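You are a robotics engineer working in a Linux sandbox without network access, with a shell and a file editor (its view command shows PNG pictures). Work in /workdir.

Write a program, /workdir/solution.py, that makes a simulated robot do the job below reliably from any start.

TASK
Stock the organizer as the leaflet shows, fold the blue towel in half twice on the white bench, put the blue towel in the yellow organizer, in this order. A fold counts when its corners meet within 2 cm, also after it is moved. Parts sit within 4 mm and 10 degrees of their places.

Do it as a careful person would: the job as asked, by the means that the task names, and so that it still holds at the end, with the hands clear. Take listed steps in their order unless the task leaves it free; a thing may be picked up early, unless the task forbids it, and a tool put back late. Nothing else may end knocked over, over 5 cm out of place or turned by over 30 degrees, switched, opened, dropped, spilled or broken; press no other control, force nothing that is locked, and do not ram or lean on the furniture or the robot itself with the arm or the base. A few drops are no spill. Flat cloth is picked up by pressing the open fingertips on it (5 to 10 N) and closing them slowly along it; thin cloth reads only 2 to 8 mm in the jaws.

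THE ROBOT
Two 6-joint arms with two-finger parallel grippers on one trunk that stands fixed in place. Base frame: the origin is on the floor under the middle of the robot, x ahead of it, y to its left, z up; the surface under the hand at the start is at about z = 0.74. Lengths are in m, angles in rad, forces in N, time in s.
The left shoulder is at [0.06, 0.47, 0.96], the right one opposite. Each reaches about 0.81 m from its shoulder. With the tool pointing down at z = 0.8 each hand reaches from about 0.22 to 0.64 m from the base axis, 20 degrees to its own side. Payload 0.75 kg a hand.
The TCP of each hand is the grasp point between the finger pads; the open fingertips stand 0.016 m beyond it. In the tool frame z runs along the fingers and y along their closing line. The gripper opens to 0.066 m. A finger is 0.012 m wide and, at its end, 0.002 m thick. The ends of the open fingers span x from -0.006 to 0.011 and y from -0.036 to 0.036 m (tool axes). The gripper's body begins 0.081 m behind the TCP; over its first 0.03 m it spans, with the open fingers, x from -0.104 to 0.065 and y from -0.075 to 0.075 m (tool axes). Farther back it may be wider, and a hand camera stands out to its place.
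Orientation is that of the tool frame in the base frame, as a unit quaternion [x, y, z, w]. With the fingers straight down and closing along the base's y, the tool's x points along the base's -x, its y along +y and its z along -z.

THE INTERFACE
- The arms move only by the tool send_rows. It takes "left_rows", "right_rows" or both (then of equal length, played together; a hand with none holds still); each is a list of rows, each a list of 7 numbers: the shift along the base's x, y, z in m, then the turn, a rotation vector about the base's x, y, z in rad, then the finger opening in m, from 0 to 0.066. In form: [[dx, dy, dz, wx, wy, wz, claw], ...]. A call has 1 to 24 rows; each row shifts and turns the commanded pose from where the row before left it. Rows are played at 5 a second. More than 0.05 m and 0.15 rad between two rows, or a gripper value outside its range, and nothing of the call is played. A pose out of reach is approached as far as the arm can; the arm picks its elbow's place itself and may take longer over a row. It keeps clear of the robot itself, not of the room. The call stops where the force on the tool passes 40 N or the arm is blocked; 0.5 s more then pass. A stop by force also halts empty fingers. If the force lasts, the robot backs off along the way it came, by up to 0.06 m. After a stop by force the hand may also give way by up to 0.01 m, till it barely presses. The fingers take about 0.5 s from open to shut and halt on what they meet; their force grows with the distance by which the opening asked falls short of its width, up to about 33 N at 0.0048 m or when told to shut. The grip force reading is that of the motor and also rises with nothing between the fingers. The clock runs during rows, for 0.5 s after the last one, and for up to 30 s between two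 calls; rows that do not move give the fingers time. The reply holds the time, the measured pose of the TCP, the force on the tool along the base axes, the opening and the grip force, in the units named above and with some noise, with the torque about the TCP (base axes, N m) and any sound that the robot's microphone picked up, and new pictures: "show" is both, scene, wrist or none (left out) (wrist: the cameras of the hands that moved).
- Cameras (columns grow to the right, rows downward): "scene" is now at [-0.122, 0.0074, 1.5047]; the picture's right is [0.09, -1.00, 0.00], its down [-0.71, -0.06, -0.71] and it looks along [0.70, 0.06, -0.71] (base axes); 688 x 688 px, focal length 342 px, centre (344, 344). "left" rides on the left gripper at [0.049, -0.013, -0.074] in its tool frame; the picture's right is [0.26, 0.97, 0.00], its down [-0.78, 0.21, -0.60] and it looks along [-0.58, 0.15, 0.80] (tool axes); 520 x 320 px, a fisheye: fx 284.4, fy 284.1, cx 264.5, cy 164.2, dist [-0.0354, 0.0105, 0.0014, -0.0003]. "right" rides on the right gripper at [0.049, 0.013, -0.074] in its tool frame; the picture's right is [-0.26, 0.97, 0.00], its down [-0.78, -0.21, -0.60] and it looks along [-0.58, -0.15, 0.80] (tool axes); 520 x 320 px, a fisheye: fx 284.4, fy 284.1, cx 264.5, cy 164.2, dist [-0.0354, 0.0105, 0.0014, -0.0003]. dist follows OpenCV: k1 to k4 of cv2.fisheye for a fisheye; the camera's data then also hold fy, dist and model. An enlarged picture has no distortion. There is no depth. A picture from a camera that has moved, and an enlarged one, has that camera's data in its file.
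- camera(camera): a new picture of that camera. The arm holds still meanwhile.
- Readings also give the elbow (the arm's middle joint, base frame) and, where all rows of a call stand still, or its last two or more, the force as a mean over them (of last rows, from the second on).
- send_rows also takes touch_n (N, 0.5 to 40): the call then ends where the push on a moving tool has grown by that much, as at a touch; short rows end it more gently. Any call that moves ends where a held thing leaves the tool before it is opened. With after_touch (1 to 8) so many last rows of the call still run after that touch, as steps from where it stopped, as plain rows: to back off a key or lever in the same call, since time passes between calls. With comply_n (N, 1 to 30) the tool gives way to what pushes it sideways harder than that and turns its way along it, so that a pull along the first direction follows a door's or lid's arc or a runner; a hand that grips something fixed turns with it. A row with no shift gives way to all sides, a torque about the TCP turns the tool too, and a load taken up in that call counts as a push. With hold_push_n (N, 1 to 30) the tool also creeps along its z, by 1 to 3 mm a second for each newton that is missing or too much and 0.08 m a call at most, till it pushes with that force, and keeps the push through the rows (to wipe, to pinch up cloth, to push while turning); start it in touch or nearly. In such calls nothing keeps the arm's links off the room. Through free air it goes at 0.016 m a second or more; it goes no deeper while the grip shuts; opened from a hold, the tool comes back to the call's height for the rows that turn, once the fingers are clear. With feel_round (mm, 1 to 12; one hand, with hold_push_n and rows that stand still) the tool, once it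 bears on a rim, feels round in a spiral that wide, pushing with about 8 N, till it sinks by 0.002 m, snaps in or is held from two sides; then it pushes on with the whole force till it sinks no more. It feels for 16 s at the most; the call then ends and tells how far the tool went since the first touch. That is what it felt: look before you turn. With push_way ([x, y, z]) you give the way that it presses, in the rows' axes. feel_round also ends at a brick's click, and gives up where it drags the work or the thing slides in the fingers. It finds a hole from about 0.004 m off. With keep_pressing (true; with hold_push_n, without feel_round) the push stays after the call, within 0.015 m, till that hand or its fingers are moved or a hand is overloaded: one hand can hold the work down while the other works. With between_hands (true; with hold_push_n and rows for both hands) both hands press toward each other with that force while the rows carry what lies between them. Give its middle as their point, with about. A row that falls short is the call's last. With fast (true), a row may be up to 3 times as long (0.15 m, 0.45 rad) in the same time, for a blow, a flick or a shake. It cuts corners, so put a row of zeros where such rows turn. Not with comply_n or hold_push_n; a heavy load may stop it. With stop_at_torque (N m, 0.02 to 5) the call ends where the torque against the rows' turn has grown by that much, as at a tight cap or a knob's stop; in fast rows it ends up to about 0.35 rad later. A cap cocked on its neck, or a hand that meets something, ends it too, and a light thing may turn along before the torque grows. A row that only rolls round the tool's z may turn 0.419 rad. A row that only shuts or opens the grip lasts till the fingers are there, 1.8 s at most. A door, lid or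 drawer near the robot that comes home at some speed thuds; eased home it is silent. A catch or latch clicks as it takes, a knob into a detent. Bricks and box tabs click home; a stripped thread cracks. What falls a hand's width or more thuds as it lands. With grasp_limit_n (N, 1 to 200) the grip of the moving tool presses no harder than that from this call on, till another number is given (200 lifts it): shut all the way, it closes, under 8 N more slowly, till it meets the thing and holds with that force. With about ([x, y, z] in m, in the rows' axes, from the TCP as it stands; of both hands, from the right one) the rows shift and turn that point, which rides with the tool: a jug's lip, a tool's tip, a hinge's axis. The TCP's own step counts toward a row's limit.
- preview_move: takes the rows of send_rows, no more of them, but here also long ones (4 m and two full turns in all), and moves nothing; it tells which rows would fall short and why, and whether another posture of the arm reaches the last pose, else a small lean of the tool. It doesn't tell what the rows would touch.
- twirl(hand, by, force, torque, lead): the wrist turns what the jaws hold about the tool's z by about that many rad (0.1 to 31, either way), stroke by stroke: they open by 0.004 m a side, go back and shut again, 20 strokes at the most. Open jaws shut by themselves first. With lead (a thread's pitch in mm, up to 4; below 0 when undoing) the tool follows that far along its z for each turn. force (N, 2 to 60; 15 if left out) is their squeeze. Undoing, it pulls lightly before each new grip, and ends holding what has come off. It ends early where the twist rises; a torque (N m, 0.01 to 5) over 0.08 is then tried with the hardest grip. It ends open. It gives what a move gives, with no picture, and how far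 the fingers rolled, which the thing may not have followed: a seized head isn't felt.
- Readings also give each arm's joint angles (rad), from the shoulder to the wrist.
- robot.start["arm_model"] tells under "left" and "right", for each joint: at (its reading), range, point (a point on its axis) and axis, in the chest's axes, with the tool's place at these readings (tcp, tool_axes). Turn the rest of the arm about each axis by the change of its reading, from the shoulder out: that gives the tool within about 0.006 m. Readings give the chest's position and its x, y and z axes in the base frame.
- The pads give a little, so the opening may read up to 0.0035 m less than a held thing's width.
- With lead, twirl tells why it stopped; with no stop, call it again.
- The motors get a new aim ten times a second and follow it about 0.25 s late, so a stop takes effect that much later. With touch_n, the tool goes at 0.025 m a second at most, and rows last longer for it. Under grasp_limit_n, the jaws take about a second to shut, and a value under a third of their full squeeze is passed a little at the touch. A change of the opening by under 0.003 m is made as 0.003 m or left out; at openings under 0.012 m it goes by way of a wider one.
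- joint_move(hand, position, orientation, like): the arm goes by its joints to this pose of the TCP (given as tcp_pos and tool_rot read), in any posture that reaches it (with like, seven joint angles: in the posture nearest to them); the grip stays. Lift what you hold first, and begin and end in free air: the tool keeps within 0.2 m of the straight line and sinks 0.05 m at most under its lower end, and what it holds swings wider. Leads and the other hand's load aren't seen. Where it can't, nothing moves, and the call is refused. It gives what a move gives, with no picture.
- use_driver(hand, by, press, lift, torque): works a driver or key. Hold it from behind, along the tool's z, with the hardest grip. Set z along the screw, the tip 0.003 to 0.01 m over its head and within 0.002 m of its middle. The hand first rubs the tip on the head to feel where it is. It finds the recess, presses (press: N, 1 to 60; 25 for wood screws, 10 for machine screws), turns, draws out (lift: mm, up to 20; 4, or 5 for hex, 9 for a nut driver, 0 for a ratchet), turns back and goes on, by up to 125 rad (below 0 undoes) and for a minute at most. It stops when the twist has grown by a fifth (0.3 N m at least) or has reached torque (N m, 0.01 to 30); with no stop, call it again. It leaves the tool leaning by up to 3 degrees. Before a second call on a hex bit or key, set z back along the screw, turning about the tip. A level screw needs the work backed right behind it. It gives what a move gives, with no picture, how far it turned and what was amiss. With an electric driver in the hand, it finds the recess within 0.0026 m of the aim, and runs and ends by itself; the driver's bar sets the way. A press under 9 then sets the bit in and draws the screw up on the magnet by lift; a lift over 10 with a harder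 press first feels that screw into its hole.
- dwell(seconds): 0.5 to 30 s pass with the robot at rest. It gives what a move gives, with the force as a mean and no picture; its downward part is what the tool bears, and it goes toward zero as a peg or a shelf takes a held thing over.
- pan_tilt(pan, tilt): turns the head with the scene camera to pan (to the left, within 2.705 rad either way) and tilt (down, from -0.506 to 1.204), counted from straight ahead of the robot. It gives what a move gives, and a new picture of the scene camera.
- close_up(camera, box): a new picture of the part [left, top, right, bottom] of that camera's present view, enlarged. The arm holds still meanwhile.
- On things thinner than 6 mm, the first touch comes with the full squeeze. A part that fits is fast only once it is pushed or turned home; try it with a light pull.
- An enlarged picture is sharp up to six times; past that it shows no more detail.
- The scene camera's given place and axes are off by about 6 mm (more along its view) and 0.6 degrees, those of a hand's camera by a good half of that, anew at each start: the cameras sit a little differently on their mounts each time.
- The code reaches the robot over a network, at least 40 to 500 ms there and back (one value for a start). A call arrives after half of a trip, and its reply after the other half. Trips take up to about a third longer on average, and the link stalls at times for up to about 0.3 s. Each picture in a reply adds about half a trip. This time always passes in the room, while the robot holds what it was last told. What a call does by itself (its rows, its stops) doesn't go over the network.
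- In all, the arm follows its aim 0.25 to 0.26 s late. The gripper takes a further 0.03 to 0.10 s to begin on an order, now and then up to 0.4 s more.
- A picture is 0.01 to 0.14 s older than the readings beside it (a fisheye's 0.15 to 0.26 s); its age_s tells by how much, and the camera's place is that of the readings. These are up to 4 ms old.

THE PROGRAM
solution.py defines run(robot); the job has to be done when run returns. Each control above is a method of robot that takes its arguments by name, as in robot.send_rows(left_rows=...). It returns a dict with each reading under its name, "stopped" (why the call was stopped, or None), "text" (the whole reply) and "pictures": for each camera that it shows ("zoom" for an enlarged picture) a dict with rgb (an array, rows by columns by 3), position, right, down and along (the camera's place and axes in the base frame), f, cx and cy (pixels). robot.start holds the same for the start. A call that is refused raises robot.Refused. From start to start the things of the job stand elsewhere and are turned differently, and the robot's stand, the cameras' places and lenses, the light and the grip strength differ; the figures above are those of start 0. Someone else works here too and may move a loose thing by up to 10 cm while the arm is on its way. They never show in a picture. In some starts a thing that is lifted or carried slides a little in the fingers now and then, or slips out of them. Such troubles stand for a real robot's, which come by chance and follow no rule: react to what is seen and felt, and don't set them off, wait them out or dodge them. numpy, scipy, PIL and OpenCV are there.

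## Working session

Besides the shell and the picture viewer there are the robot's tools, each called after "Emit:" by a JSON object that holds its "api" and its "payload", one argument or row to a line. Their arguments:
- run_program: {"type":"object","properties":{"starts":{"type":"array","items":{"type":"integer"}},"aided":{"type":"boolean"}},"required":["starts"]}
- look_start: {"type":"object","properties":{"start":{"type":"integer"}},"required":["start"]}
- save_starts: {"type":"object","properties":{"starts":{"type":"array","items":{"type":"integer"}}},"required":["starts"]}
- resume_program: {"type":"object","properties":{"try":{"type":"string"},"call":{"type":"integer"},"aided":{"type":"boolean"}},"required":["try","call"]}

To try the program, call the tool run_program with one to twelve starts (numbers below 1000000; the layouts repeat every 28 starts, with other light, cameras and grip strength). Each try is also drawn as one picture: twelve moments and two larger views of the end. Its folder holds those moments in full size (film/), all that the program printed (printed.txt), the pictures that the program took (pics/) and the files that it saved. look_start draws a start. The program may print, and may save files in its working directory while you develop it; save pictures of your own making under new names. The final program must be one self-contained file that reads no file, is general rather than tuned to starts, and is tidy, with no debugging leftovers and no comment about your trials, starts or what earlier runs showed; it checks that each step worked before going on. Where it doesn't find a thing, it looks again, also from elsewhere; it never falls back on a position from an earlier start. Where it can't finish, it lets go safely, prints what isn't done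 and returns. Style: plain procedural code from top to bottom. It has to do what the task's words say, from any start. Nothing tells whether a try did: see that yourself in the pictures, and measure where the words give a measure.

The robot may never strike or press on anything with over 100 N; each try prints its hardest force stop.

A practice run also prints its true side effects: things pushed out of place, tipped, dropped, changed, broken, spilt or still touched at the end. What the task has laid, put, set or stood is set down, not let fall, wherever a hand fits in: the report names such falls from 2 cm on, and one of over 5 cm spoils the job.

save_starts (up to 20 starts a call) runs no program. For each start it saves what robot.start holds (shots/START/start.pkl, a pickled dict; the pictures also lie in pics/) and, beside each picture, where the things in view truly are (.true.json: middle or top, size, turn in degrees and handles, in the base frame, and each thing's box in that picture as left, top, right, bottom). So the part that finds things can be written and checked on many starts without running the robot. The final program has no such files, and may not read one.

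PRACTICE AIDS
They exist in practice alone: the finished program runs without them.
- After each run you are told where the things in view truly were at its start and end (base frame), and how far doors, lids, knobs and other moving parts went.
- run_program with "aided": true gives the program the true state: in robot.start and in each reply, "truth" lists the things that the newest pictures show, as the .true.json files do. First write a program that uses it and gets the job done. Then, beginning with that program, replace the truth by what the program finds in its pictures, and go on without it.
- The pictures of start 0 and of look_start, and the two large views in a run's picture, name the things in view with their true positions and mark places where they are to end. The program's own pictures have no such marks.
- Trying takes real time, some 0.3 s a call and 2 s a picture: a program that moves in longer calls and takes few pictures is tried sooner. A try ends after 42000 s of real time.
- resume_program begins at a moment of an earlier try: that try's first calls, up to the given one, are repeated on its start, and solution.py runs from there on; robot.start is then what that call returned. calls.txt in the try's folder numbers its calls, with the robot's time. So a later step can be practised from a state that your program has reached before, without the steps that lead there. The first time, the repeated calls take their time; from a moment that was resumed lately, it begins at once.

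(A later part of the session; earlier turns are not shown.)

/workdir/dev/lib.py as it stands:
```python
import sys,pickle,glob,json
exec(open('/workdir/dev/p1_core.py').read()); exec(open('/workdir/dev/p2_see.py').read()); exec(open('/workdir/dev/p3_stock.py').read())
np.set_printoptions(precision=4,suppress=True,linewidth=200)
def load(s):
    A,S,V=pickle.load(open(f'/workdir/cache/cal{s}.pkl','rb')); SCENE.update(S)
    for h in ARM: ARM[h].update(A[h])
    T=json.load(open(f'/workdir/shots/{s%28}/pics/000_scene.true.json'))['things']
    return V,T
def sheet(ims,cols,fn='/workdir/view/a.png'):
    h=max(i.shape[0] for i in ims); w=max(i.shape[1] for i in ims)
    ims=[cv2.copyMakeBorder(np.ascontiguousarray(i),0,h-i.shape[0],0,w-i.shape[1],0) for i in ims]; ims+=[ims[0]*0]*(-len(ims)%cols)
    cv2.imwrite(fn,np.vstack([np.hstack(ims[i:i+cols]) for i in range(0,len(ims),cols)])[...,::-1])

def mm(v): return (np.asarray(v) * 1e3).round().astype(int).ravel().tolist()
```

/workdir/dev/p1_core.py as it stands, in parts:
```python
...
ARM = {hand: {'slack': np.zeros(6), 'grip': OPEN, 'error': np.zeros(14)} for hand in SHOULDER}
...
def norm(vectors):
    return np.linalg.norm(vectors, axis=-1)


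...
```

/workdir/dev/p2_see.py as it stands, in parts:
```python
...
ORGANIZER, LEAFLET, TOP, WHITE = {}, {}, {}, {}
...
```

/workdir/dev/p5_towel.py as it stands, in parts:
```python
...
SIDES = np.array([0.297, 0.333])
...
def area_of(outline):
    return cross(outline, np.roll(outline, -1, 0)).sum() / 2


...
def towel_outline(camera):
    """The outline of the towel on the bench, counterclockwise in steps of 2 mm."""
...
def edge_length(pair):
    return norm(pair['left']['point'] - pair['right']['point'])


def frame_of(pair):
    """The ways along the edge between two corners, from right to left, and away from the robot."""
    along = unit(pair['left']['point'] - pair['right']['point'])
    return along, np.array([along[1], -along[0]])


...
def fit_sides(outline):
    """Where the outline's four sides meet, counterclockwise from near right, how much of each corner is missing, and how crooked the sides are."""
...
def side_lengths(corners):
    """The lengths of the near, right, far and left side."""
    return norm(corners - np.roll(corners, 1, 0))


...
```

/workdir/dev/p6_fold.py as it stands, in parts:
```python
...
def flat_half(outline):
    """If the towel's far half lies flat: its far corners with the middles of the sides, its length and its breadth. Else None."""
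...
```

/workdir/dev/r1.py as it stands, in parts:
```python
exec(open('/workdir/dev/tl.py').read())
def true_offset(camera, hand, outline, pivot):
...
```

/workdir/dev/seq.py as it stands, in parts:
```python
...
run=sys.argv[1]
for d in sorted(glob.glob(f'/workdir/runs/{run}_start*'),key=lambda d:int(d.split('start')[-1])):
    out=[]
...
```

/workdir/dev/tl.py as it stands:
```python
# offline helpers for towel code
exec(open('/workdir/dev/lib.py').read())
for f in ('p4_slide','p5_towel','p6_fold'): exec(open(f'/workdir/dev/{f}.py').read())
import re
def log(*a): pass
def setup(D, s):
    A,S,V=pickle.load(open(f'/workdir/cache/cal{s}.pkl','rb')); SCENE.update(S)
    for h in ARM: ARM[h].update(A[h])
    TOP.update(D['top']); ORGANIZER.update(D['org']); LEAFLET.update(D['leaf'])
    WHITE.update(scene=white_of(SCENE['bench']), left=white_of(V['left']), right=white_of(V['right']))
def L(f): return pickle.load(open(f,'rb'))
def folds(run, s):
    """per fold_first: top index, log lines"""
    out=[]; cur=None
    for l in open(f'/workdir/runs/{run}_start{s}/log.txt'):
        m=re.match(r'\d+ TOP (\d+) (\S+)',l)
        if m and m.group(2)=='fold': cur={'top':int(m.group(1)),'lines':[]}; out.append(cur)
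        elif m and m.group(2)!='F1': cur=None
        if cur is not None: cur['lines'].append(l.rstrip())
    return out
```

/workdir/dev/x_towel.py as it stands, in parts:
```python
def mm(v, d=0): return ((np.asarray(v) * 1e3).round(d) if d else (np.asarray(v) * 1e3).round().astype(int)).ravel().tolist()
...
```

```bash
cd /workdir; sed -n 330,483p dev/p1_core.py; python3 - <<'EOF'
import pickle,glob
for s in (1,2,23):
  for f in sorted(glob.glob(f'runs/081_start{s}/w*_[lr].pkl'))[:12]:
    D=pickle.load(open(f,'rb')); print(f[5:], D['cam'].get('age_s'), end='; ')
  print()
EOF
head -30 runs/081_start2/calls.txt | cut -c1-160
```

```text
    bare = (np.ptp(colour, axis=2) < 0.33 * colour.max(2)) & (colour[..., 2] < 1.12 * colour[..., 0]) & (grey > 20)
    if bare.sum() < 1000:
        return np.zeros((0, 6))
    bare &= grey > 0.42 * np.percentile(grey[bare], 85)
    bare &= camera['pos'][2] - BENCH > 0.5 * norm(grid - camera['pos'])
    bare = cv2.erode(bare.astype(np.uint8), np.ones((7, 7)))
    contrast = np.log((grey + 0.5) / (cv2.medianBlur(np.clip(grey, 0, 255).astype(np.uint8), 17) + 1.0))
    found = []
    for shade, least in ((-1, 0.055), (1, 0.045)):
        count, labels, stats, _ = cv2.connectedComponentsWithStats((shade * contrast > least).astype(np.uint8))
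        for label in np.flatnonzero((stats[:, 4] >= 10) & (stats[:, 4] < 250)):
            left, top, width, height = stats[label, :4]
            cells = tuple(np.add(np.nonzero(labels[top:top + height, left:left + width] == label), [[top], [left]]))
            weights = shade * contrast[cells]
            if not bare[cells].all() or weights.max() < 1.5 * least:
                continue
            spread, ways = np.linalg.eigh(np.cov(grid[cells][:, :2].T, aweights=weights))
            if spread[0] < 0.0016 ** 2:
                ray = unit((weights @ grid[cells] / weights.sum() - camera['pos']) @ camera['axes'])
                length = min(np.sqrt(12 * spread[1]), 0.015)
                found.append([*ray, 0.05 * shade, *(0.8 * length * heading(2 * bearing(ways[:, 1])))])
    return np.array(found).reshape(-1, 6)


def laid_out(camera, marks):
    """The scratches' places on the bench, followed by their shades and directions."""
    return np.column_stack([on_level(camera['pos'], marks[:, :3] @ camera['axes'].T)[:, :2], marks[:, 3:]])


def finger_mask(pictures):
    """What stays dark in all of a hand's pictures."""
    grey = np.percentile([picture['rgb'].max(2) for picture in pictures], 70, axis=0).astype(np.float32)
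    dark, light = np.percentile(grey, [12, 70])
    return cv2.GaussianBlur(grey, (0, 0), 0.6) < (dark + light) / 2


FINGER_CORNERS = np.array([[0.0072, -0.0334, TIP], [0.0072, 0.0334, TIP]])


def fingertip_pixels(camera, read, mask):
    """Where the outermost corners of the open fingers are in a hand's picture."""
    pixels, tips = np.column_stack([columns, rows]), []
    for corner in FINGER_CORNERS:
        tip, back = project(camera, read[0] + np.array([corner, corner - [0.003, 0, 0.02]]) @ read[1].T)
        near = pixels[norm(pixels - tip) < 28]
        if len(near) < 20:
            return None
        height = near @ unit(tip - back)
        tips.append(near[height > height.max() - 0.7].mean(0))
    return np.array(tips)


def rough_error(hand, views, tree):
    """The joint offsets for the turn of the hand that lays most of its scratches on the scene camera's."""
    steps = np.radians(np.arange(-7.5, 7.6, 1.5))
    turns = Rotation.from_rotvec(np.stack(np.meshgrid(steps, steps, steps), -1).reshape(-1, 3)).as_matrix()
    score = np.zeros(len(turns))
    for picture, read, marks in views:
        camera, waist = given_camera(picture), rot_z(inverse(hand, *read)[0])
        turned = waist @ turns @ waist.T
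        origins = (read[0] + turned @ (camera['pos'] - read[0]))[:, None]
        ways = np.einsum('tij,nj->tni', turned @ camera['axes'], marks[:, :3])
        places = (origins + ways * (BENCH - origins[..., 2:]) / ways[..., 2:])[..., :2]
        looks = np.broadcast_to(marks[:, 3:], (len(turns), len(marks), 3))
        score += np.exp(-0.5 * (tree.query(np.concatenate([places, looks], -1))[0] / 0.008) ** 2).sum(1)
    read = views[0][1]
    waist = rot_z(inverse(hand, *read)[0])
    best = waist @ turns[np.argmax(score)] @ waist.T
    return np.r_[inverse(hand, read[0], best @ read[1]) - inverse(hand, *read), np.zeros(8)]


def fit_errors(scene_marks, views, tips):
    """Fits the errors of the scene camera and of both arms. Returns them, and each hand's count of matches."""
    def errors(x):
        return {'scene': x[:6], 'left': x[6:20], 'right': x[20:]}

    def mapped(x):
        return laid_out(scene_camera(SCENE['picture'], x[:6]), scene_marks)

    def seen(x):
        return np.vstack([laid_out(hand_camera(picture, hand, read, errors(x)[hand]), marks)
                          for hand in ARM for picture, read, marks in views[hand]])

    def misfit(x):
        parts = [((seen(x) - mapped(x)[nearest])[matched, :2] / 0.0012).ravel(), x / usual]
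        for hand in ARM:
            if tips[hand] is not None:
                picture, read, _ = views[hand][0]
                position, axes = true_pose(hand, read, errors(x)[hand])
                corners = project(hand_camera(picture, hand, read, errors(x)[hand]), position + FINGER_CORNERS @ axes.T)
                parts.append((corners - tips[hand]).ravel() / 0.8)
        return np.concatenate(parts)

    usual = np.r_[[0.006] * 3, [0.008] * 3, np.tile([0.05] * 6 + [0.003] * 3 + [0.005] * 3 + [0.01] * 2, 2)]
    tree = cKDTree(mapped(np.zeros(6)))
    x = np.concatenate([np.zeros(6)] + [rough_error(hand, views[hand], tree) for hand in ARM])
    for gate in (0.02, 0.014, 0.01, 0.007, 0.006, 0.005):
        gaps, nearest = cKDTree(mapped(x)).query(seen(x))
        matched = gaps < gate
        x = least_squares(misfit, x, loss='soft_l1', x_scale=usual, max_nfev=6).x
    close = norm((seen(x) - mapped(x)[nearest])[:, :2]) < 0.0015
    split = sum(len(marks) for _, _, marks in views['left'])
    return errors(x), {'left': close[:split].sum(), 'right': close[split:].sum()}


# Poses (x, y, z, yaw, tilt) from which the left and the right hand look at the bench.
SURVEY = [((0.36, 0.47, 0.93, 0.0, 0.0), (0.36, -0.36, 0.95, 0.0, 0.0)),
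          ((0.52, 0.55, 0.92, 0.2, 0.0), (0.44, -0.16, 0.95, 0.8, 0.0)),
          ((0.66, 0.60, 0.92, 0.3, 0.5), (0.42, 0.03, 0.94, 0.9, 0.4)),
          ((0.76, 0.52, 0.90, 0.0, 0.7), (0.38, 0.12, 0.92, 1.5, 0.55)),
          ((0.58, 0.58, 0.93, 1.0, 0.0), (0.36, -0.02, 0.96, -0.4, 0.0)),
          ((0.41, 0.60, 0.92, 1.2, 0.0), (0.32, -0.18, 0.94, 2.2, 0.0)),
          ((0.52, 0.38, 0.96, -0.2, -0.35), (0.50, -0.22, 0.95, 1.6, 0.0)),
          ((0.59, 0.42, 0.92, -0.8, 0.0), (0.62, -0.26, 0.95, 0.4, 0.35)),
          ((0.67, 0.36, 0.94, -0.15, 0.45), (0.66, -0.42, 0.95, 0.0, 0.5)),
          ((0.52, 0.25, 0.93, 0.8, 0.0), (0.57, -0.38, 0.95, -0.8, 0.0)),
          ((0.42, 0.12, 0.94, -0.8, 0.0), (0.50, -0.38, 0.97, 0.2, -0.35)),
          ((0.42, -0.03, 0.94, -0.9, 0.4), (0.45, -0.45, 0.95, -1.4, 0.0)),
          ((0.36, 0.30, 0.93, -1.6, 0.0), (0.38, -0.30, 0.95, 1.2, 0.0))]


def calibrate(robot):
    """Finds how far the arms and the cameras are from where they are read."""
    follow(robot, {hand: line(hand, tcp(hand), parked(hand), 0.045) for hand in ARM})
    SCENE['picture'] = note(robot.pan_tilt(pan=0.08, tilt=0.85))['pictures']['scene']
    SCENE['bench'] = [scene_zoom(robot, np.array([0.55, y, BENCH]), 0.31) for y in (0.5, 0.05, -0.38)]
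    scene_marks = np.vstack([scratches(camera, (0.58, y), 0.38) for camera, y in zip(SCENE['bench'], (0.5, 0.05, -0.38))])
    views = {hand: [] for hand in ARM}
    for shift in ([0, 0, 0], [-0.03, 0.04, 0.02], [-0.05, 0, 0]):
        for poses in SURVEY:
            goals = {hand: (np.add(pose[:3], shift), tool(*pose[3:])) for hand, pose in zip(ARM, poses)}
            follow(robot, {hand: line(hand, tcp(hand), goals[hand], 0.045) for hand in ARM})
            pictures = send(robot, {hand: [ARM[hand]['read']] * 2 for hand in ARM}, {hand: [OPEN] for hand in ARM},
                            show='wrist')['pictures']
            for hand in ARM:
                camera = given_camera(pictures[hand])
                marks = scratches(camera, camera['pos'] + 0.15 * camera['axes'][:, 2], 0.36)
                views[hand].append((pictures[hand], ARM[hand]['read'], marks))
        tips = {}
        for hand in ARM:
            ARM[hand]['fingers'] = finger_mask([view[0] for view in views[hand]])
            tips[hand] = fingertip_pixels(given_camera(views[hand][0][0]), views[hand][0][1], ARM[hand]['fingers'])
        errors, matches = fit_errors(scene_marks, views, tips)
        if min(matches.values()) >= 30:
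            break
    else:
        raise GiveUp('the hands could not be located over the bench')
    SCENE['error'] = errors['scene']
    SCENE['bench'] = [scene_camera(camera, SCENE['error']) for camera in SCENE['bench']]
    for hand in ARM:
        ARM[hand]['error'] = errors[hand]
        ARM[hand]['camera'] = mounted(hand_view(robot, hand), tcp(hand))
    return {hand: [hand_camera(picture, hand, read, errors[hand]) for picture, read, _ in views[hand]] for hand in ARM}
081_start1/w001_far_r.pkl 0.203; 081_start1/w002_far_l.pkl 0.2; 081_start1/w003_side_l.pkl 0.196; 081_start1/w004_side_r.pkl 0.199; 081_start1/w012_far_r.pkl 0.216; 081_start1/w013_far_l.pkl 0.179; 081_start1/w014_side_l.pkl 0.198; 081_start1/w015_side_r.pkl 0.202; 081_start1/w020_over_l.pkl 0.202; 081_start1/w021_over_r.pkl 0.205; 081_start1/w024_held_l.pkl 0.194; 081_start1/w025_near_l.pkl 0.198; 
081_start2/w001_far_r.pkl 0.2; 081_start2/w002_far_l.pkl 0.156; 081_start2/w003_side_l.pkl 0.183; 081_start2/w004_side_r.pkl 0.194; 081_start2/w011_far_r.pkl 0.204; 081_start2/w012_far_l.pkl 0.16; 081_start2/w013_side_l.pkl 0.164; 081_start2/w014_side_r.pkl 0.175; 081_start2/w019_over_l.pkl 0.179; 081_start2/w020_over_r.pkl 0.19; 081_start2/w023_held_l.pkl 0.168; 081_start2/w024_near_l.pkl 0.173; 
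081_start23/w001_far_r.pkl 0.2; 081_start23/w002_far_l.pkl 0.211; 081_start23/w003_side_l.pkl 0.204; 081_start23/w004_side_r.pkl 0.193; 081_start23/w011_far_r.pkl 0.211; 081_start23/w012_far_l.pkl 0.222; 081_start23/w013_side_l.pkl 0.214; 081_start23/w014_side_r.pkl 0.203; 081_start23/w019_over_l.pkl 0.203; 081_start23/w020_over_r.pkl 0.191; 081_start23/w022_far_r.pkl 0.188; 081_start23/w023_far_l.pkl 0.233; 
1 3.9 s send_rows
2 5.1 s pan_tilt
3 5.4 s camera
4 5.7 s camera
5 6.3 s close_up
6 6.7 s close_up
7 7.0 s close_up
8 15.3 s send_rows
9 18.9 s send_rows
10 19.8 s send_rows
11 24.5 s send_rows
12 24.7 s close_up
13 25.7 s close_up
14 34.5 s send_rows
15 35.6 s send_rows
16 36.9 s send_rows
17 44.1 s send_rows
18 45.2 s send_rows
19 48.3 s send_rows
20 49.4 s send_rows
21 51.0 s send_rows
22 52.0 s send_rows
23 53.1 s send_rows
24 54.6 s send_rows
25 58.9 s send_rows
26 59.1 s close_up
27 63.1 s send_rows
28 64.3 s send_rows
29 65.6 s send_rows
30 72.9 s send_rows
```

```bash
cd /workdir; for s in 1 2 6 23; do echo == $s; awk '/FOLD1.*True/{p=1} p&&/LOOK/{p=0} p' runs/081_start$s/log.txt | grep -v "down (\|quick" | cut -c1-200; done
```

```text
== 1
430 FOLD1 0-1[-7,6,15] 3-2[-2,-7,0] True
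430    wheel (np.float64(0.050585004374013885), np.float64(0.006409341686554937), np.float64(0.7918075050840032)) 1.5772056684814515 -1.6272056684814515
443    wheeled ([7, -1, -1], array([-15.4,  11.9,  19.1])) ([16, 1, -1], array([12.8, 15.4,  6.5]))
453    fit [1, 0.5] ([143, 344, 140, 327], [10, 14, 2, 4], [3], [272, 32])
453 TOP 11 turned 0.5 [290, 175, 758, 284, 169, 741, 619, 162, 741, 612, 164, 742]
453   TURNED 0-1[6,6,17] 3-2[-7,2,1] True
459    over left ([-2, 1], 'c1[0,-6,-1]')
459    over right ([7, 20], 'c1[5,117,-1]')
462   STOP row 3 (right hand): the force on the tool passed its limit at 40 N (the [-2.2, 1.8, 3.5] [6.3, 8.3, -2.6]
466     closed ('left', 0.0027, 'c1[0,3,-1]') ('right', 0.0046, 'c1[4,80,3]')
468    far end [526, 174, 17] 38.4 c3[-2,2,0]
468       held [-270,-10,89] [-273,-90,84] | [-269,-2,121] [-271,-8,89] [5,0,1] [-2,2,2]
473    corner ([1, -3], 'c2[3,3,-1]')
476       low2 [-22,-21,15] [-24,-91,15] | [-10,-6,40] [-20,-16,15] [9,12,1] [3,13,2]
478     OUT OF REACH right [0.5521 0.0686 0.754  1.5877 0.72   0.    ]
486    fit [0.5, 0.5] ([148, 177, 155, 155], [2, 5, 9, 0], [2], [386, 21])
486 TOP 12 F2 0.27 [547, 166, 742, 525, 157, 763, 536, 183, 741, 529, 184, 742]
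486 FOLD2 MAX 35 1-0[-22,-9,21] 3-0[-18,18,0] 0-2[11,-17,1] 1-2[-11,-26,22] 3-2[-7,1,1] 1-3[-4,-27,21] False
== 2
335 FOLD1 3-0[0,9,12] 2-1[-3,3,3] True
335    wheel (np.float64(0.05236028920392434), np.float64(-0.010350405385521455), np.float64(0.7750477580119268)) 1.560445921409375 -1.6104459214093751
348    wheeled ([6, 0, -1], array([-14.6,  11.2,  17.4])) ([12, 3, 0], array([ 4.8,  3.5, 16.7]))
356    fit [1, 0.5] ([165, 296, 163, 299], [5, 2, 2, 8], [5], [270, 14])
356 TOP 8 turned 0.49 [272, 172, 741, 563, 178, 747, 565, 180, 750, 281, 172, 753]
356   TURNED 3-0[9,0,12] 2-1[2,2,3] True
361    over left ([2, -7], 'c0[-3,-1,-1]')
361    over right ([5, 6], 'c0[-3,152,-1]')
368     closed ('left', 0.0034, 'c0[-3,15,0]') ('right', 0.0035, 'c0[-4,118,3]')
370    far end [485, 182, -52] 32.4 c2[-6,-1,8]
370       held [-227,-38,84] [-227,-142,82] | [-231,-22,84] [-8,-4,8] [-6,-1,10] [-232,-27,118]
374    corner ([-2, -5], 'c1[-6,1,5]')
377       low2 [-21,-22,16] [-22,-127,19] | [-23,-8,16] [-6,1,8] [-4,3,11] [-13,-13,50]
387    fit [0.5, 0.5] ([168, 148, 166, 149], [3, 7, 8, 2], [3], [352, 22])
387 TOP 9 F2 0.26 [500, 170, 753, 481, 180, 741, 483, 181, 742, 503, 171, 750]
387 FOLD2 MAX 25 0-1[19,-10,12] 2-1[2,1,1] 3-1[22,-9,9] 0-2[17,-11,11] 3-2[20,-10,8] 0-3[-3,-1,3] True
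402    shoved left [4, -7, 0] [-10, -24, 0] [-9.8  8.7 20.8]
408   TURNED 0-1[7,19,12] 2-1[-2,1,1] 3-1[6,22,9] 0-2[9,18,11] 3-2[8,21,8] 0-3[1,-3,3] (array([0.5455, 0.0195]), 0.1816449761390686, 0.15312090516090393, np.float64(0.06997595580140427))
408 TOP 10 staged 0.26 [463, 84, 753, 456, 65, 741, 454, 66, 742, 462, 87, 750]
412    crease -0.0015000000000000221
418     closed ('right', 0.0027, 'c1[-94,103,-5]')
418    T1 [465, 81, 754, 457, 63, 741, 456, 65, 743, 465, 85, 750] [0.0027] 0-1[8,18,13] 2-1[-1,2,2] 3-1[8,22,9] 0-2[9,16,11] 3-2[9,20,7] 0-3[0,-4,4]
422    T3 [469, -170, 753, 462, -176, 747, 461, -175, 749, 472, -155, 755] [0.0027] 3-0[3,15,2] 0-1[7,6,6] 2-1[-1,1,2] 3-1[10,21,8] 0-2[8,5,4] 3-2[11,20,6]
431 TOP 11 T 0.25 [468, -165, 755, 462, -175, 746, 461, -174, 748, 472, -155, 754]
431 PUT 0-1[6,10,9] 2-1[-1,1,2] 3-1[10,20,8] 0-2[7,9,7] 3-2[11,19,6] 0-3[-4,-10,1] (array([ 0.5561, -0.2257]), 0.1728334277868271, 0.15900880098342896, np.float64(0.10144397543269984)) [-7]
431 IN True MAX 23
435   STOP row 15 (right hand): the force on the tool passed its limit at 50 N (th [-5.2, -2.0, -2.9] [4.6, 1.7, -7.4]
439   slid [0, 0, -2] of [-3, 177, -77] now [ 0.4906 -0.2233  0.0546] left [-86]
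447   pushed right [5, 194, 10] [19, -9, 10] [ -5.5 -14.7  22. ]
452   slid [-13, 189, 72] of [-3, 177, -77] now [ 0.4772 -0.0342  0.1265] left [114]
452 BACK True [-10, 14, 153]
452 END MAX 24 3-0[3,10,0] 0-1[6,11,9] 2-1[-1,1,2] 3-1[9,21,9] 0-2[7,10,7] 3-2[10,20,7]
== 6
566 FOLD1 0-1[0,3,5] 3-2[8,19,13] True
566    wheel (np.float64(0.04366072151997448), np.float64(0.0013843502647581385), np.float64(0.7867825136622064)) 1.5721806770596547 -1.6221806770596547
580    wheeled ([1, -1, 3], array([-4.9,  2.8, 13.4])) ([17, -4, 0], array([ 4.8, -3.4, 13.5]))
588    fit [1, 0.5] ([144, 344, 143, 330], [6, 4, 1, 2], [3], [354, 39])
588 TOP 14 turned 0.5 [706, 154, 746, 703, 154, 744, 373, 181, 741, 391, 171, 755]
588   TURNED 0-1[3,0,2] 3-2[18,-10,14] True
595    over left ([-1, 3], 'c2[1,-3,-1]')
595    over right ([4, 11], 'c3[33,121,13]')
600   STOP row 6 (right hand): the force on the tool passed its limit at 47 N (the [7.4, 1.5, 2.3] [-5.4, -10.6, 6.2]
603     closed ('left', 0.004, 'c2[1,17,-5]') ('right', 0.0107, 'c3[18,71,27]')
606    far end [528, 199, 4] 44.0 c1[0,-1,2]
606       held [-276,-28,84] [-277,-119,79] | [1,-1,7] [-1,-1,4] [-278,-11,79] [-276,-39,108]
611    corner ([3, -3], 'c1[-4,2,2]')
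614       low2 [-23,-22,16] [-27,-108,19] | [8,-1,6] [6,-1,3] [-26,-6,12] [-12,-34,39]
617     OUT OF REACH right [0.5428 0.0867 0.7549 1.5752 0.72   0.    ]
617     OUT OF REACH right [0.5557 0.0868 0.754  1.5752 0.72   0.    ]
625    fit [0.5, 0.5] ([150, 173, 143, 169], [2, 9, 11, 2], [2], [380, 60])
625 TOP 15 F2 0.26 [539, 195, 744, 537, 195, 742, 526, 191, 763, 546, 179, 741]
625 FOLD2 MAX 32 2-0[-13,-4,19] 0-1[2,0,2] 2-1[-11,-4,21] 0-3[-7,16,3] 1-3[-9,16,1] 2-3[-20,12,22] True
642    shoved left [8, -4, 5] [-24, -30, 0] [12.7 -7.3 11.1]
648   TURNED 2-0[2,-12,19] 0-1[0,2,2] 2-1[2,-10,21] 0-3[-19,-3,3] 1-3[-19,-5,1] 2-3[-17,-15,22] (array([0.5249, 0.0403]), 0.17427289485931396, 0.15659493207931519, np.float64(1.500410443922702))
658    shoved left [8, -12, 5] [-35, -46, -26] [ 17.8 -17.    9.3]
664   TURNED 2-0[6,-9,19] 0-1[-1,2,2] 2-1[5,-7,21] 3-1[18,8,0] 0-3[-19,-6,2] 2-3[-13,-15,21] (array([0.5124, 0.0602]), 0.17443563044071198, 0.15799587965011597, np.float64(1.789370379704647))
664 TOP 16 staged 0.26 [421, 115, 743, 422, 113, 741, 427, 106, 762, 440, 121, 741]
669    crease -0.002500000000000023
676     closed ('right', 0.0036, 'c2[-98,103,15]')
676    T1 [423, 113, 744, 424, 111, 742, 430, 100, 764, 438, 120, 741] [0.0036] 2-0[7,-13,20] 0-1[-1,2,2] 2-1[6,-11,22] 0-3[-15,-7,3] 1-3[-14,-9,1] 2-3[-8,-20,23]
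680    T3 [461, -87, 749, 463, -88, 747, 464, -102, 761, 473, -77, 745] [0.0032] 2-0[3,-15,12] 0-1[-2,1,2] 2-1[1,-14,14] 0-3[-12,-10,4] 1-3[-10,-11,2] 2-3[-9,-25,16]
688   SLOW 7.3 time: 687.7 | left_tcp_pos: [0.3102, 0.5927, 0.9397] | left_tool_rot: [-0.178, 0.982, -0.055, 0.015] | left_wrist_force: [-1.7, -1.2, 0.2] | left_mean force: [-2.44, -1.89, 0.5] | left_
695 TOP 17 T 0.26 [461, -87, 749, 463, -88, 747, 463, -99, 760, 473, -77, 745]
695 PUT 2-0[2,-12,11] 0-1[-2,1,2] 2-1[0,-11,13] 0-3[-12,-10,4] 1-3[-10,-11,2] 2-3[-10,-22,15] (array([ 0.5637, -0.1505]), 0.17601005733013153, 0.15864381194114685, np.float64(1.7893179820101996)) [-7]
695 IN True MAX 28
702   pushed right [-16, 53, -4] [5, -21, -4] [21.  -7.  -3.1]
707   slid [-8, 46, -52] of [-9, 53, -41] now [ 0.5678 -0.1699  1.7391] left [14]
716   pushed right [-28, 184, -4] [9, -16, -4] [-18.2 -14.    6.5]
722   slid [-15, 176, -92] of [-20, 179, -77] now [0.5524 0.0064 1.6472] left [181]
722 BACK True [4, -8, -7]
722 END MAX 27 2-0[0,-11,10] 0-1[-1,1,3] 2-1[-1,-10,13] 0-3[-10,-11,4] 1-3[-9,-12,1] 2-3[-10,-22,14]
== 23
365 FOLD1 1-0[-4,-9,8] 2-3[-7,-9,6] True
365    wheel (np.float64(0.0507808288490325), np.float64(-0.0005531757648071789), np.float64(0.7848449876326411)) 1.5702431510300894 -1.6202431510300894
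377    wheeled ([6, -3, -1], array([-16.6,  13.2,  19.1])) ([17, -2, 0], array([11.6, 11.1,  7.7]))
386    fit [1, 0.5] ([143, 339, 144, 334], [9, 1, 3, 8], [1], [268, 32])
386 TOP 10 turned 0.51 [611, 164, 741, 604, 165, 749, 278, 172, 757, 285, 165, 753]
386   TURNED 1-0[-7,1,8] 2-3[-7,7,4] True
391    over left ([0, -2], 'c3[4,-7,11]')
391    over right ([16, 14], 'c3[1,119,11]')
394   STOP row 3 (right hand): the force on the tool passed its limit at 40 N (the [2.9, -3.4, -1.7] [0.5, -1.3, 2.8]
398     closed ('left', 0.0025, 'c3[5,10,-2]') ('right', 0.0, 'c3[6,90,-1]')
408    fit [1, 0.5] ([147, 286, 148, 333], [1, 2, 4, 13], [7], [323, 39])
408 TOP 11 turned 0.47 [618, 163, 741, 611, 165, 749, 289, 170, 746, 314, 156, 745]
408   TURNED 1-0[-7,2,8] 2-3[-25,14,1] False
516 FOLD1 1-0[-6,-1,7] 2-3[-13,0,5] True
516    wheel (np.float64(0.05078010057699329), np.float64(0.009781280437054951), np.float64(0.7951794438345032)) 1.5805776072319515 -1.6305776072319516
528    wheeled ([7, -3, -1], array([-17.2,  13.1,  19.4])) ([17, 1, 0], array([11.8, 12.2, 11.6]))
536    fit [1, 0.5] ([138, 337, 146, 333], [7, 1, 4, 5], [2], [266, 37])
536 TOP 15 turned 0.49 [606, 165, 741, 604, 171, 748, 278, 180, 754, 279, 168, 748]
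536   TURNED 1-0[-2,6,7] 2-3[-1,12,6] True
543    over left ([1, 7], 'c2[-2,-2,12]')
543    over right ([5, 16], 'c3[8,114,6]')
549     closed ('left', 0.004, 'c3[-1,6,10]') ('right', 0.0031, 'c3[5,88,8]')
551    far end [519, 156, -86] 34.4 c0[-2,-6,-1]
551       held [-264,-12,86] [-260,-95,88] | [-2,-6,1] [-5,-1,8] [-266,9,114] [-267,-7,96]
555    corner ([-3, -3], 'c0[0,-3,-1]')
557       low2 [-23,-22,18] [-24,-100,16] | [-1,4,1] [-5,8,8] [-14,2,41] [-22,-15,27]
567    fit [0.5, 0.5] ([151, 168, 149, 172], [4, 14, 14, 3], [7], [379, -1])
567 TOP 16 F2 0.27 [515, 157, 741, 512, 162, 747, 534, 158, 741, 529, 132, 751]
567 FOLD2 MAX 34 1-0[-3,5,6] 2-0[19,1,0] 3-0[14,-25,10] 3-1[17,-30,4] 1-2[-22,4,6] 3-2[-5,-26,10] True
581    shoved left [10, -3, 1] [-17, -29, 3] [11.6 -9.3 10.5]
587   TURNED 1-0[-6,-3,4] 2-0[-3,18,0] 3-0[17,10,9] 3-1[23,13,5] 1-2[-3,-21,4] 3-2[20,-8,9] (array([0.4753, 0.0036]), 0.17422613501548767, 0.15780997276306152, np.float64(1.609746177097201))
587 TOP 17 staged 0.27 [403, 66, 741, 397, 63, 745, 400, 84, 741, 420, 76, 750]
590    crease 0.0006499999999999783
597     closed ('right', 0.0025, 'c3[-66,131,6]')
597    T1 [398, 62, 741, 393, 56, 747, 396, 73, 742, 412, 58, 752] [0.0025] 1-0[-5,-6,6] 2-0[-2,11,1] 3-0[14,-4,11] 3-1[19,2,5] 1-2[-3,-17,5] 3-2[16,-15,10]
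601    T3 [388, -143, 745, 385, -147, 747, 384, -138, 747, 399, -150, 753] [0.0025] 1-0[-3,-4,2] 2-0[-4,5,2] 3-0[11,-7,8] 2-1[-1,9,0] 3-1[14,-3,6] 3-2[15,-12,6]
608 TOP 18 T 0.25 [388, -143, 745, 385, -147, 747, 384, -137, 747, 399, -149, 751]
608 PUT 1-0[-3,-4,2] 2-0[-4,6,2] 3-0[11,-6,6] 2-1[-1,10,0] 3-1[14,-2,4] 3-2[15,-12,4] (array([ 0.4827, -0.2026]), 0.17088446021080017, 0.1571377068758011, np.float64(1.8287323666692088)) [-5]
608 IN True MAX 19
616   STOP row 14 (right hand): the force on the tool passed its limit at 40 N (th [-4.4, -2.0, -2.4] [1.6, 1.7, -1.3]
616   pushed right [-31, 152, -4] [4, -62, -4] [ 1.6  1.7 -1.3]
620   slid [12, 131, -224] of [14, 179, -276] now [ 0.5127 -0.1381  1.4653] left [39]
627   pushed right [1, 72, -4] [0, -5, -4] [-10.2  -8.8   6.5]
631   slid [15, 51, -94] of [10, 50, -78] now [ 0.5279 -0.087   1.3711] left [100]
631 BACK True [10, 5, -35]
631 END MAX 18 1-0[-3,-1,2] 2-0[-2,8,2] 3-0[9,-6,6] 2-1[1,9,0] 3-1[12,-5,4] 3-2[11,-14,4]
```

```bash
cd /workdir; python3 dev/mm.py 081 4 450 2:held_s 2:low2_s 2:near_l 2:low2_l 23:held_s 23:low2_s 23:near_l 23:low2_l 1:held_s 1:low2_s 1:near_l 1:low2_l
```

```text
(no output)
```

View /workdir/view/a.png

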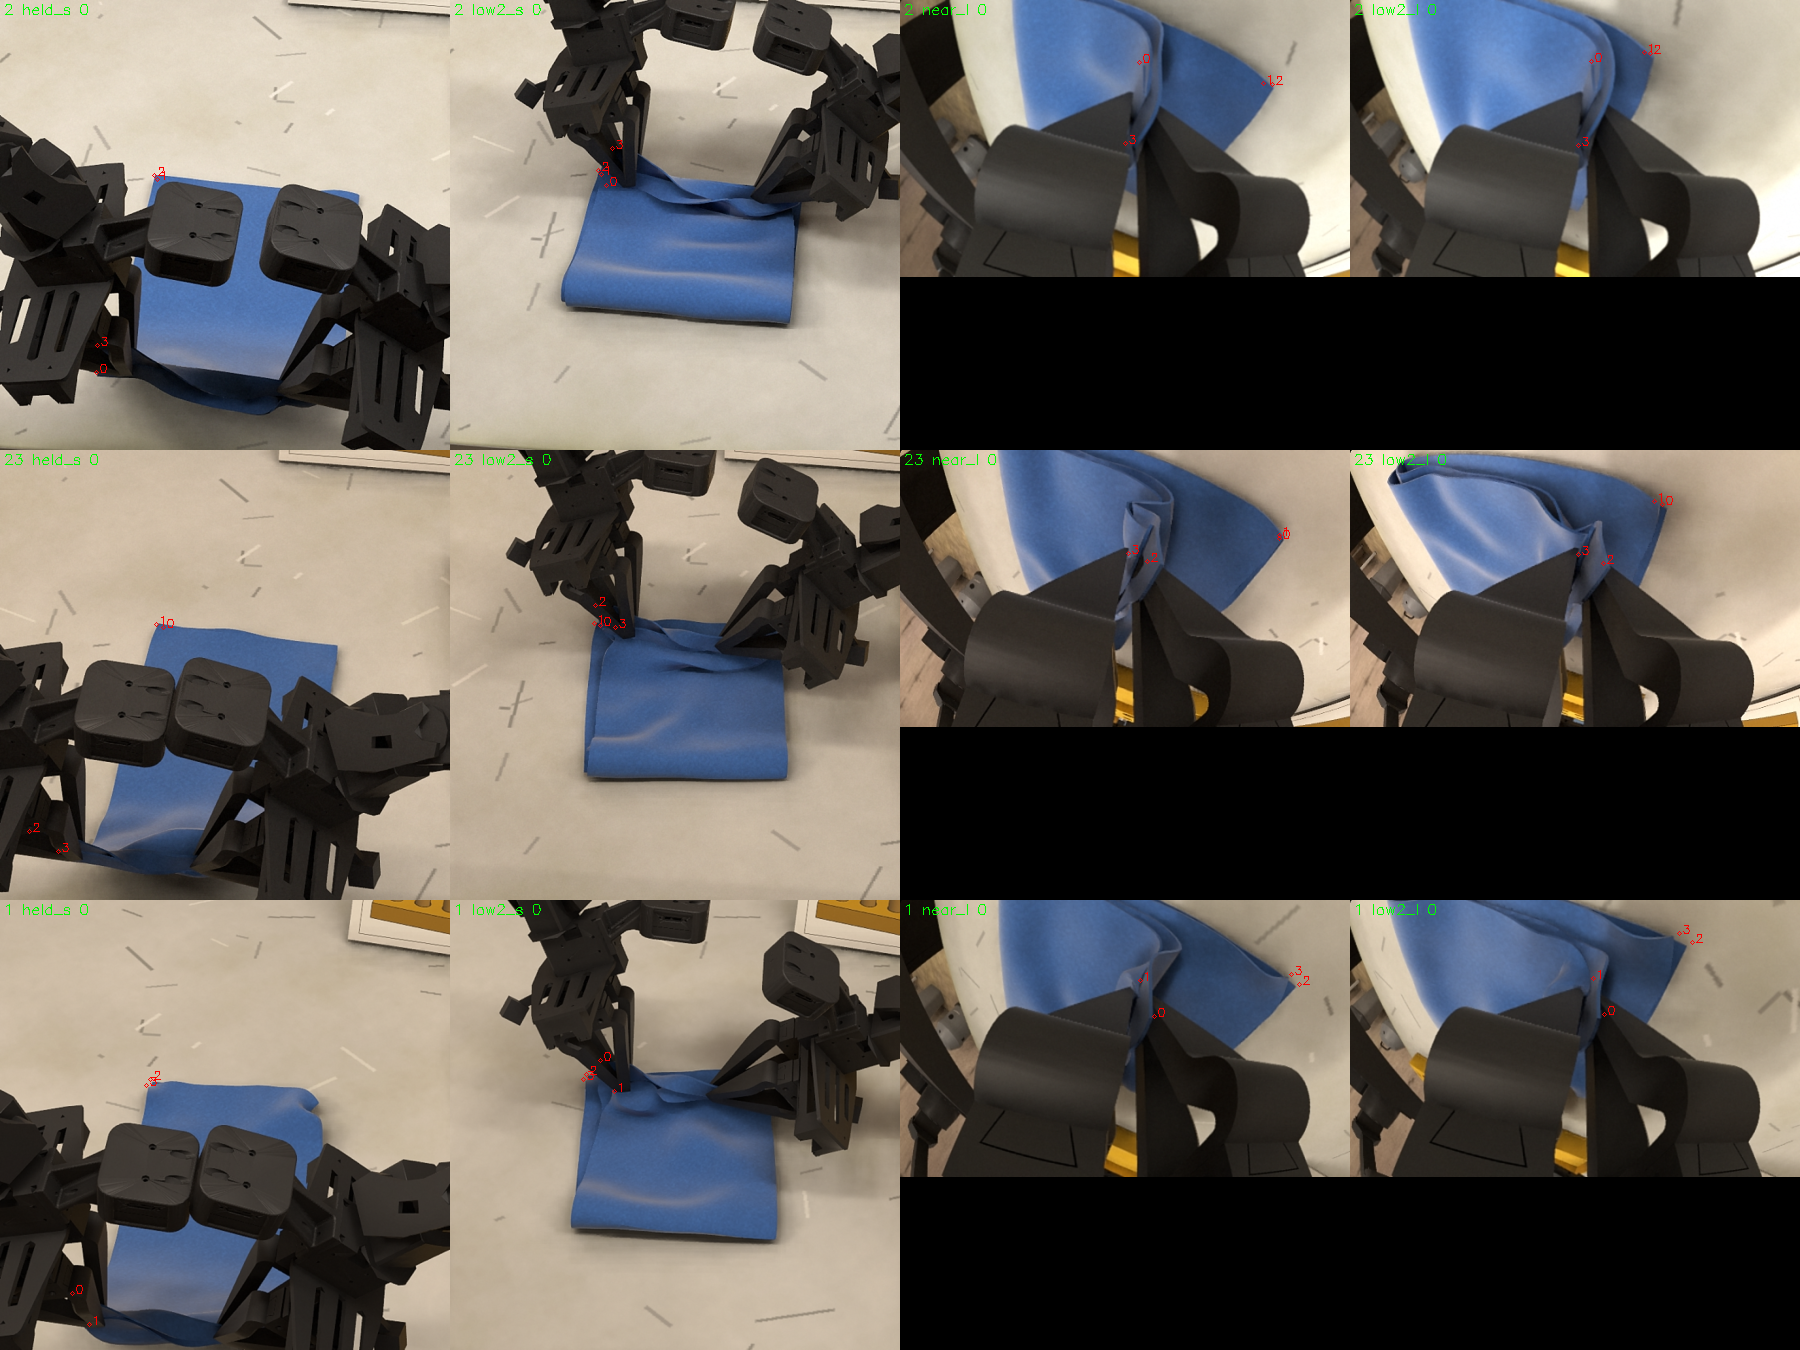

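```bash
cd /workdir; cat > dev/r2.py <<'EOF'
exec(open('/workdir/dev/tl.py').read())
run=sys.argv[1]
for d in sorted(glob.glob(f'runs/{run}_start*'),key=lambda d:int(d.split('start')[1])):
    s=int(d.split('start')[1]); lines=open(d+'/log.txt').read().split('\n')
    for F in folds(run, s):
        txt='\n'.join(F['lines']); i=lines.index(F['lines'][0])
        last=[l for l in lines[:i] if re.search(r'spread -?1|TOP \d+ (drag|shake|pull)',l)][-1].split()[1:4]
        T=L(f'{d}/top{F["top"]:02d}.pkl'); setup(T,s); outline=towel_outline(T['cam'])
        got=[]; log=lambda *a: got.append(a)
        r=flat_half(outline)
        if r is None: print('s',s,F['top'],'rejected',re.search('FOLD1.*',txt).group(0) if 'FOLD1' in txt else ''); continue
        pair,length,breadth=r; along,ahead=frame_of(pair)
        c,mis,cr=fit_sides(outline)
        errs=[mm([(p:=T['tc'][np.argmin(norm(T['tc'][:,:2]-pair[h]['point']))])[:2]@ahead-pair[h]['point']@ahead,p[2]-.74]) for h in ARM]
        print('s',s,F['top'],last[:2] if last[0]=='spread' else last[2],'a%.2f'%(area_of(outline)/SIDES.prod()),'edge',mm(edge_length(pair)-breadth),*got[-1][2:4],'far',errs,'sides',c is not None and mm(side_lengths(c)[[3,1]]-length),c is not None and mm(mis[[3,0]]),re.search('FOLD1(.*)',txt).group(1) if 'FOLD1' in txt else '')
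EOF
python3 dev/r2.py 081; grep -h -B2 "FOLD1" runs/081_start*/log.txt | grep -v TOP | grep -v "^--" | paste - - | cut -c1-170
```

```text
s 0 8 ['spread', '1'] a0.91 edge [0] [4, 7] [9] far [[-34, 1], [-2, 4]] sides [-39, -16] [2, 5]  3-0[15,-47,0] 1-2[-6,40,11] False
s 1 4 ['spread', '1'] a0.97 edge [-1] [10, 1] [3] far [[1, 1], [-3, 1]] sides [-3, -8] [5, 8]  0-1[3,-36,10] 3-2[-3,-18,1] False
s 1 9 ['spread', '1'] a0.91 edge [-4] [3, 6] [4] far [[-5, 1], [-8, 15]] sides [-14, -21] [7, 15]  0-1[-7,6,15] 3-2[-2,-7,0] True
s 1 18 drag a0.87 edge [-5] [1, 7] [3] far [[-10, 14], [1, 11]] sides [25, -57] [27, 37] 
s 2 2 ['spread', '1'] a0.95 edge [-6] [13, 3] [7] far [[-3, 1], [-24, 1]] sides [-1, -16] [5, 14]  3-0[-51,6,0] 2-1[-15,30,0] False
s 2 6 ['spread', '-1'] a0.87 edge [-3] [2, 5] [1] far [[-1, 1], [-3, 4]] sides [-40, -40] [2, 2]  3-0[0,9,12] 2-1[-3,3,3] True
s 3 10 ['spread', '1'] a0.98 edge [-1] [4, 1] [3] far [[-9, 18], [-1, 4]] sides [-7, -6] [1, 11]  1-0[-43,26,9] 2-3[-24,42,6] False
s 4 3 ['spread', '-1'] a0.94 edge [-7] [5, 1] [3] far [[2, 1], [-4, 3]] sides [-10, 5] [27, 22]  3-0[-26,20,12] 2-1[-62,31,0] False
s 4 8 ['spread', '1'] a0.94 edge [-10] [6, 2] [4] far [[-19, 1], [-1, 1]] sides [-8, -9] [7, 22]  3-0[-31,-11,14] 2-1[-16,-10,6] False
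s 6 7 ['spread', '-1'] a0.86 edge [2] [12, 6] [3] far [[-30, 4], [-21, 33]] sides [-42, -38] [10, 5]  1-0[17,4,14] 3-2[-34,25,32] False
s 6 12 ['spread', '1'] a0.95 edge [-5] [7, 7] [3] far [[-4, 1], [-7, 1]] sides [-6, -13] [1, 10]  0-1[0,3,5] 3-2[8,19,13] True
s 7 2 ['spread', '1'] a0.78 edge [-9] [5, 8] [9] far [[-9, 1], [-3, 1]] sides [-85, -37] [3, 4]  2-1[15,-15,0] 0-3[10,15,2] False
s 7 12 ['spread', '1'] a0.97 edge [2] [2, 3] [2] far [[-2, 1], [-1, 3]] sides [-4, -4] [25, 5]  0-1[-1,-10,6] 3-2[-6,-26,1] False
s 8 4 ['spread', '1'] a0.92 edge [-1] [4, 3] [2] far [[-20, 1], [-18, 2]] sides [-22, -23] [13, 1]  1-0[-4,-15,19] 2-3[-5,-5,6] False
s 8 8 ['spread', '-1'] a0.82 edge [-8] [4, 10] [5] far [[1, 1], [1, 9]] sides [-44, -59] [5, 4]  1-2[15,20,18] 0-3[-19,22,15] False
s 9 2 ['spread', '1'] a0.79 edge [-4] [5, 3] [3] far [[-3, 2], [-6, 1]] sides [-85, -30] [8, 0]   False
s 13 2 ['spread', '1'] a0.99 edge [-2] [5, 1] [3] far [[-4, 4], [-1, 1]] sides [-2, -5] [3, 2]  1-0[-55,-35,0] 2-3[8,-35,2] False
s 23 5 ['spread', '1'] a0.95 edge [0] [7, 12] [10] far [[-36, 1], [-9, 1]] sides [-19, 0] [1, 6]  3-2[30,-3,8] False
s 23 8 ['spread', '1'] a0.98 edge [1] [13, 4] [2] far [[-3, 1], [-17, 1]] sides [-4, -7] [3, 3]  1-0[-4,-9,8] 2-3[-7,-9,6] True
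s 23 13 ['spread', '1'] a0.97 edge [0] [4, 6] [2] far [[-6, 1], [0, 1]] sides [-3, -15] [2, 4]  1-0[-6,-1,7] 2-3[-13,0,5] True
635    fit [0.5, 1] ([313, 165, 313, 142], [7, 1, 17, 15], [17], [329, -4])	635 FOLD1 3-0[15,-47,0] 1-2[-6,40,11] False
221    fit [0.5, 1] ([342, 147, 335, 145], [28, 4, 2, 5], [20], [332, 3])	221 FOLD1 0-1[3,-36,10] 3-2[-3,-18,1] False
430    fit [0.5, 1] ([329, 152, 335, 147], [7, 3, 12, 1], [3], [345, 17])	430 FOLD1 0-1[-7,6,15] 3-2[-2,-7,0] True
199    fit [0.5, 1] ([344, 148, 354, 164], [6, 6, 16, 13], [16], [439, -43])	199 FOLD1 1-0[-55,-35,0] 2-3[8,-35,2] False
161    fit [0.5, 1] ([293, 152, 294, 166], [14, 1, 5, 8], [6], [336, 13])	161 FOLD1 3-0[-51,6,0] 2-1[-15,30,0] False
335    fit [0.5, 1] ([296, 171, 296, 171], [9, 1, 1, 7], [4], [316, 12])	335 FOLD1 3-0[0,9,12] 2-1[-3,3,3] True
266    fit [0.5, 1] ([339, 217, 180, 204], [23, 61, 20, 21], [38], [350, -62])	266 FOLD1 3-2[30,-3,8] False
365    fit [0.5, 1] ([334, 154, 335, 151], [14, 2, 3, 5], [4], [340, 12])	365 FOLD1 1-0[-4,-9,8] 2-3[-7,-9,6] True
516    fit [0.5, 1] ([331, 153, 334, 157], [4, 3, 2, 9], [2], [343, 15])	516 FOLD1 1-0[-6,-1,7] 2-3[-13,0,5] True
490    fit [0.5, 1] ([344, 168, 331, 149], [23, 7, 12, 6], [12], [321, 14])	490 FOLD1 1-0[-43,26,9] 2-3[-24,42,6] False
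253    fit [0.5, 1] ([325, 164, 296, 123], [35, 1, 4, 4], [12], [311, -8])	253 FOLD1 3-0[-26,20,12] 2-1[-62,31,0] False
504    fit [0.5, 1] ([302, 146, 290, 149], [9, 1, 3, 3], [2], [338, 3])	504 FOLD1 3-0[-31,-11,14] 2-1[-16,-10,6] False
416    fit [0.5, 1] ([289, 154, 351, 121], [6, 24, 1, 2], [44], [440, 49])	416 FOLD1 1-0[17,4,14] 3-2[-34,25,32] False
566    fit [0.5, 1] ([337, 146, 334, 145], [4, 1, 3, 7], [5], [422, 6])	566 FOLD1 0-1[0,3,5] 3-2[8,19,13] True
171    fit [0.5, 1] ([312, 163, 294, 172], [17, 3, 1, 10], [1], [350, -9])	171 FOLD1 2-1[15,-15,0] 0-3[10,15,2] False
563    fit [0.5, 1] ([343, 157, 332, 150], [10, 2, 1, 17], [12], [361, 6])	563 FOLD1 0-1[-1,-10,6] 3-2[-6,-26,1] False
226    fit [0.5, 1] ([338, 132, 335, 113], [9, 9, 11, 8], [6], [341, 22])	226 FOLD1 1-0[-4,-15,19] 2-3[-5,-5,6] False
419    fit [0.5, 1] ([299, 176, 294, 146], [12, 1, 3, 1], [10], [315, 5])	419 FOLD1 1-2[15,20,18] 0-3[-19,22,15] False
218    fit [0.5, 1] ([352, 156, 354, 132], [33, 1, 23, 11], [30], [407, -98])	218 FOLD1  False
```

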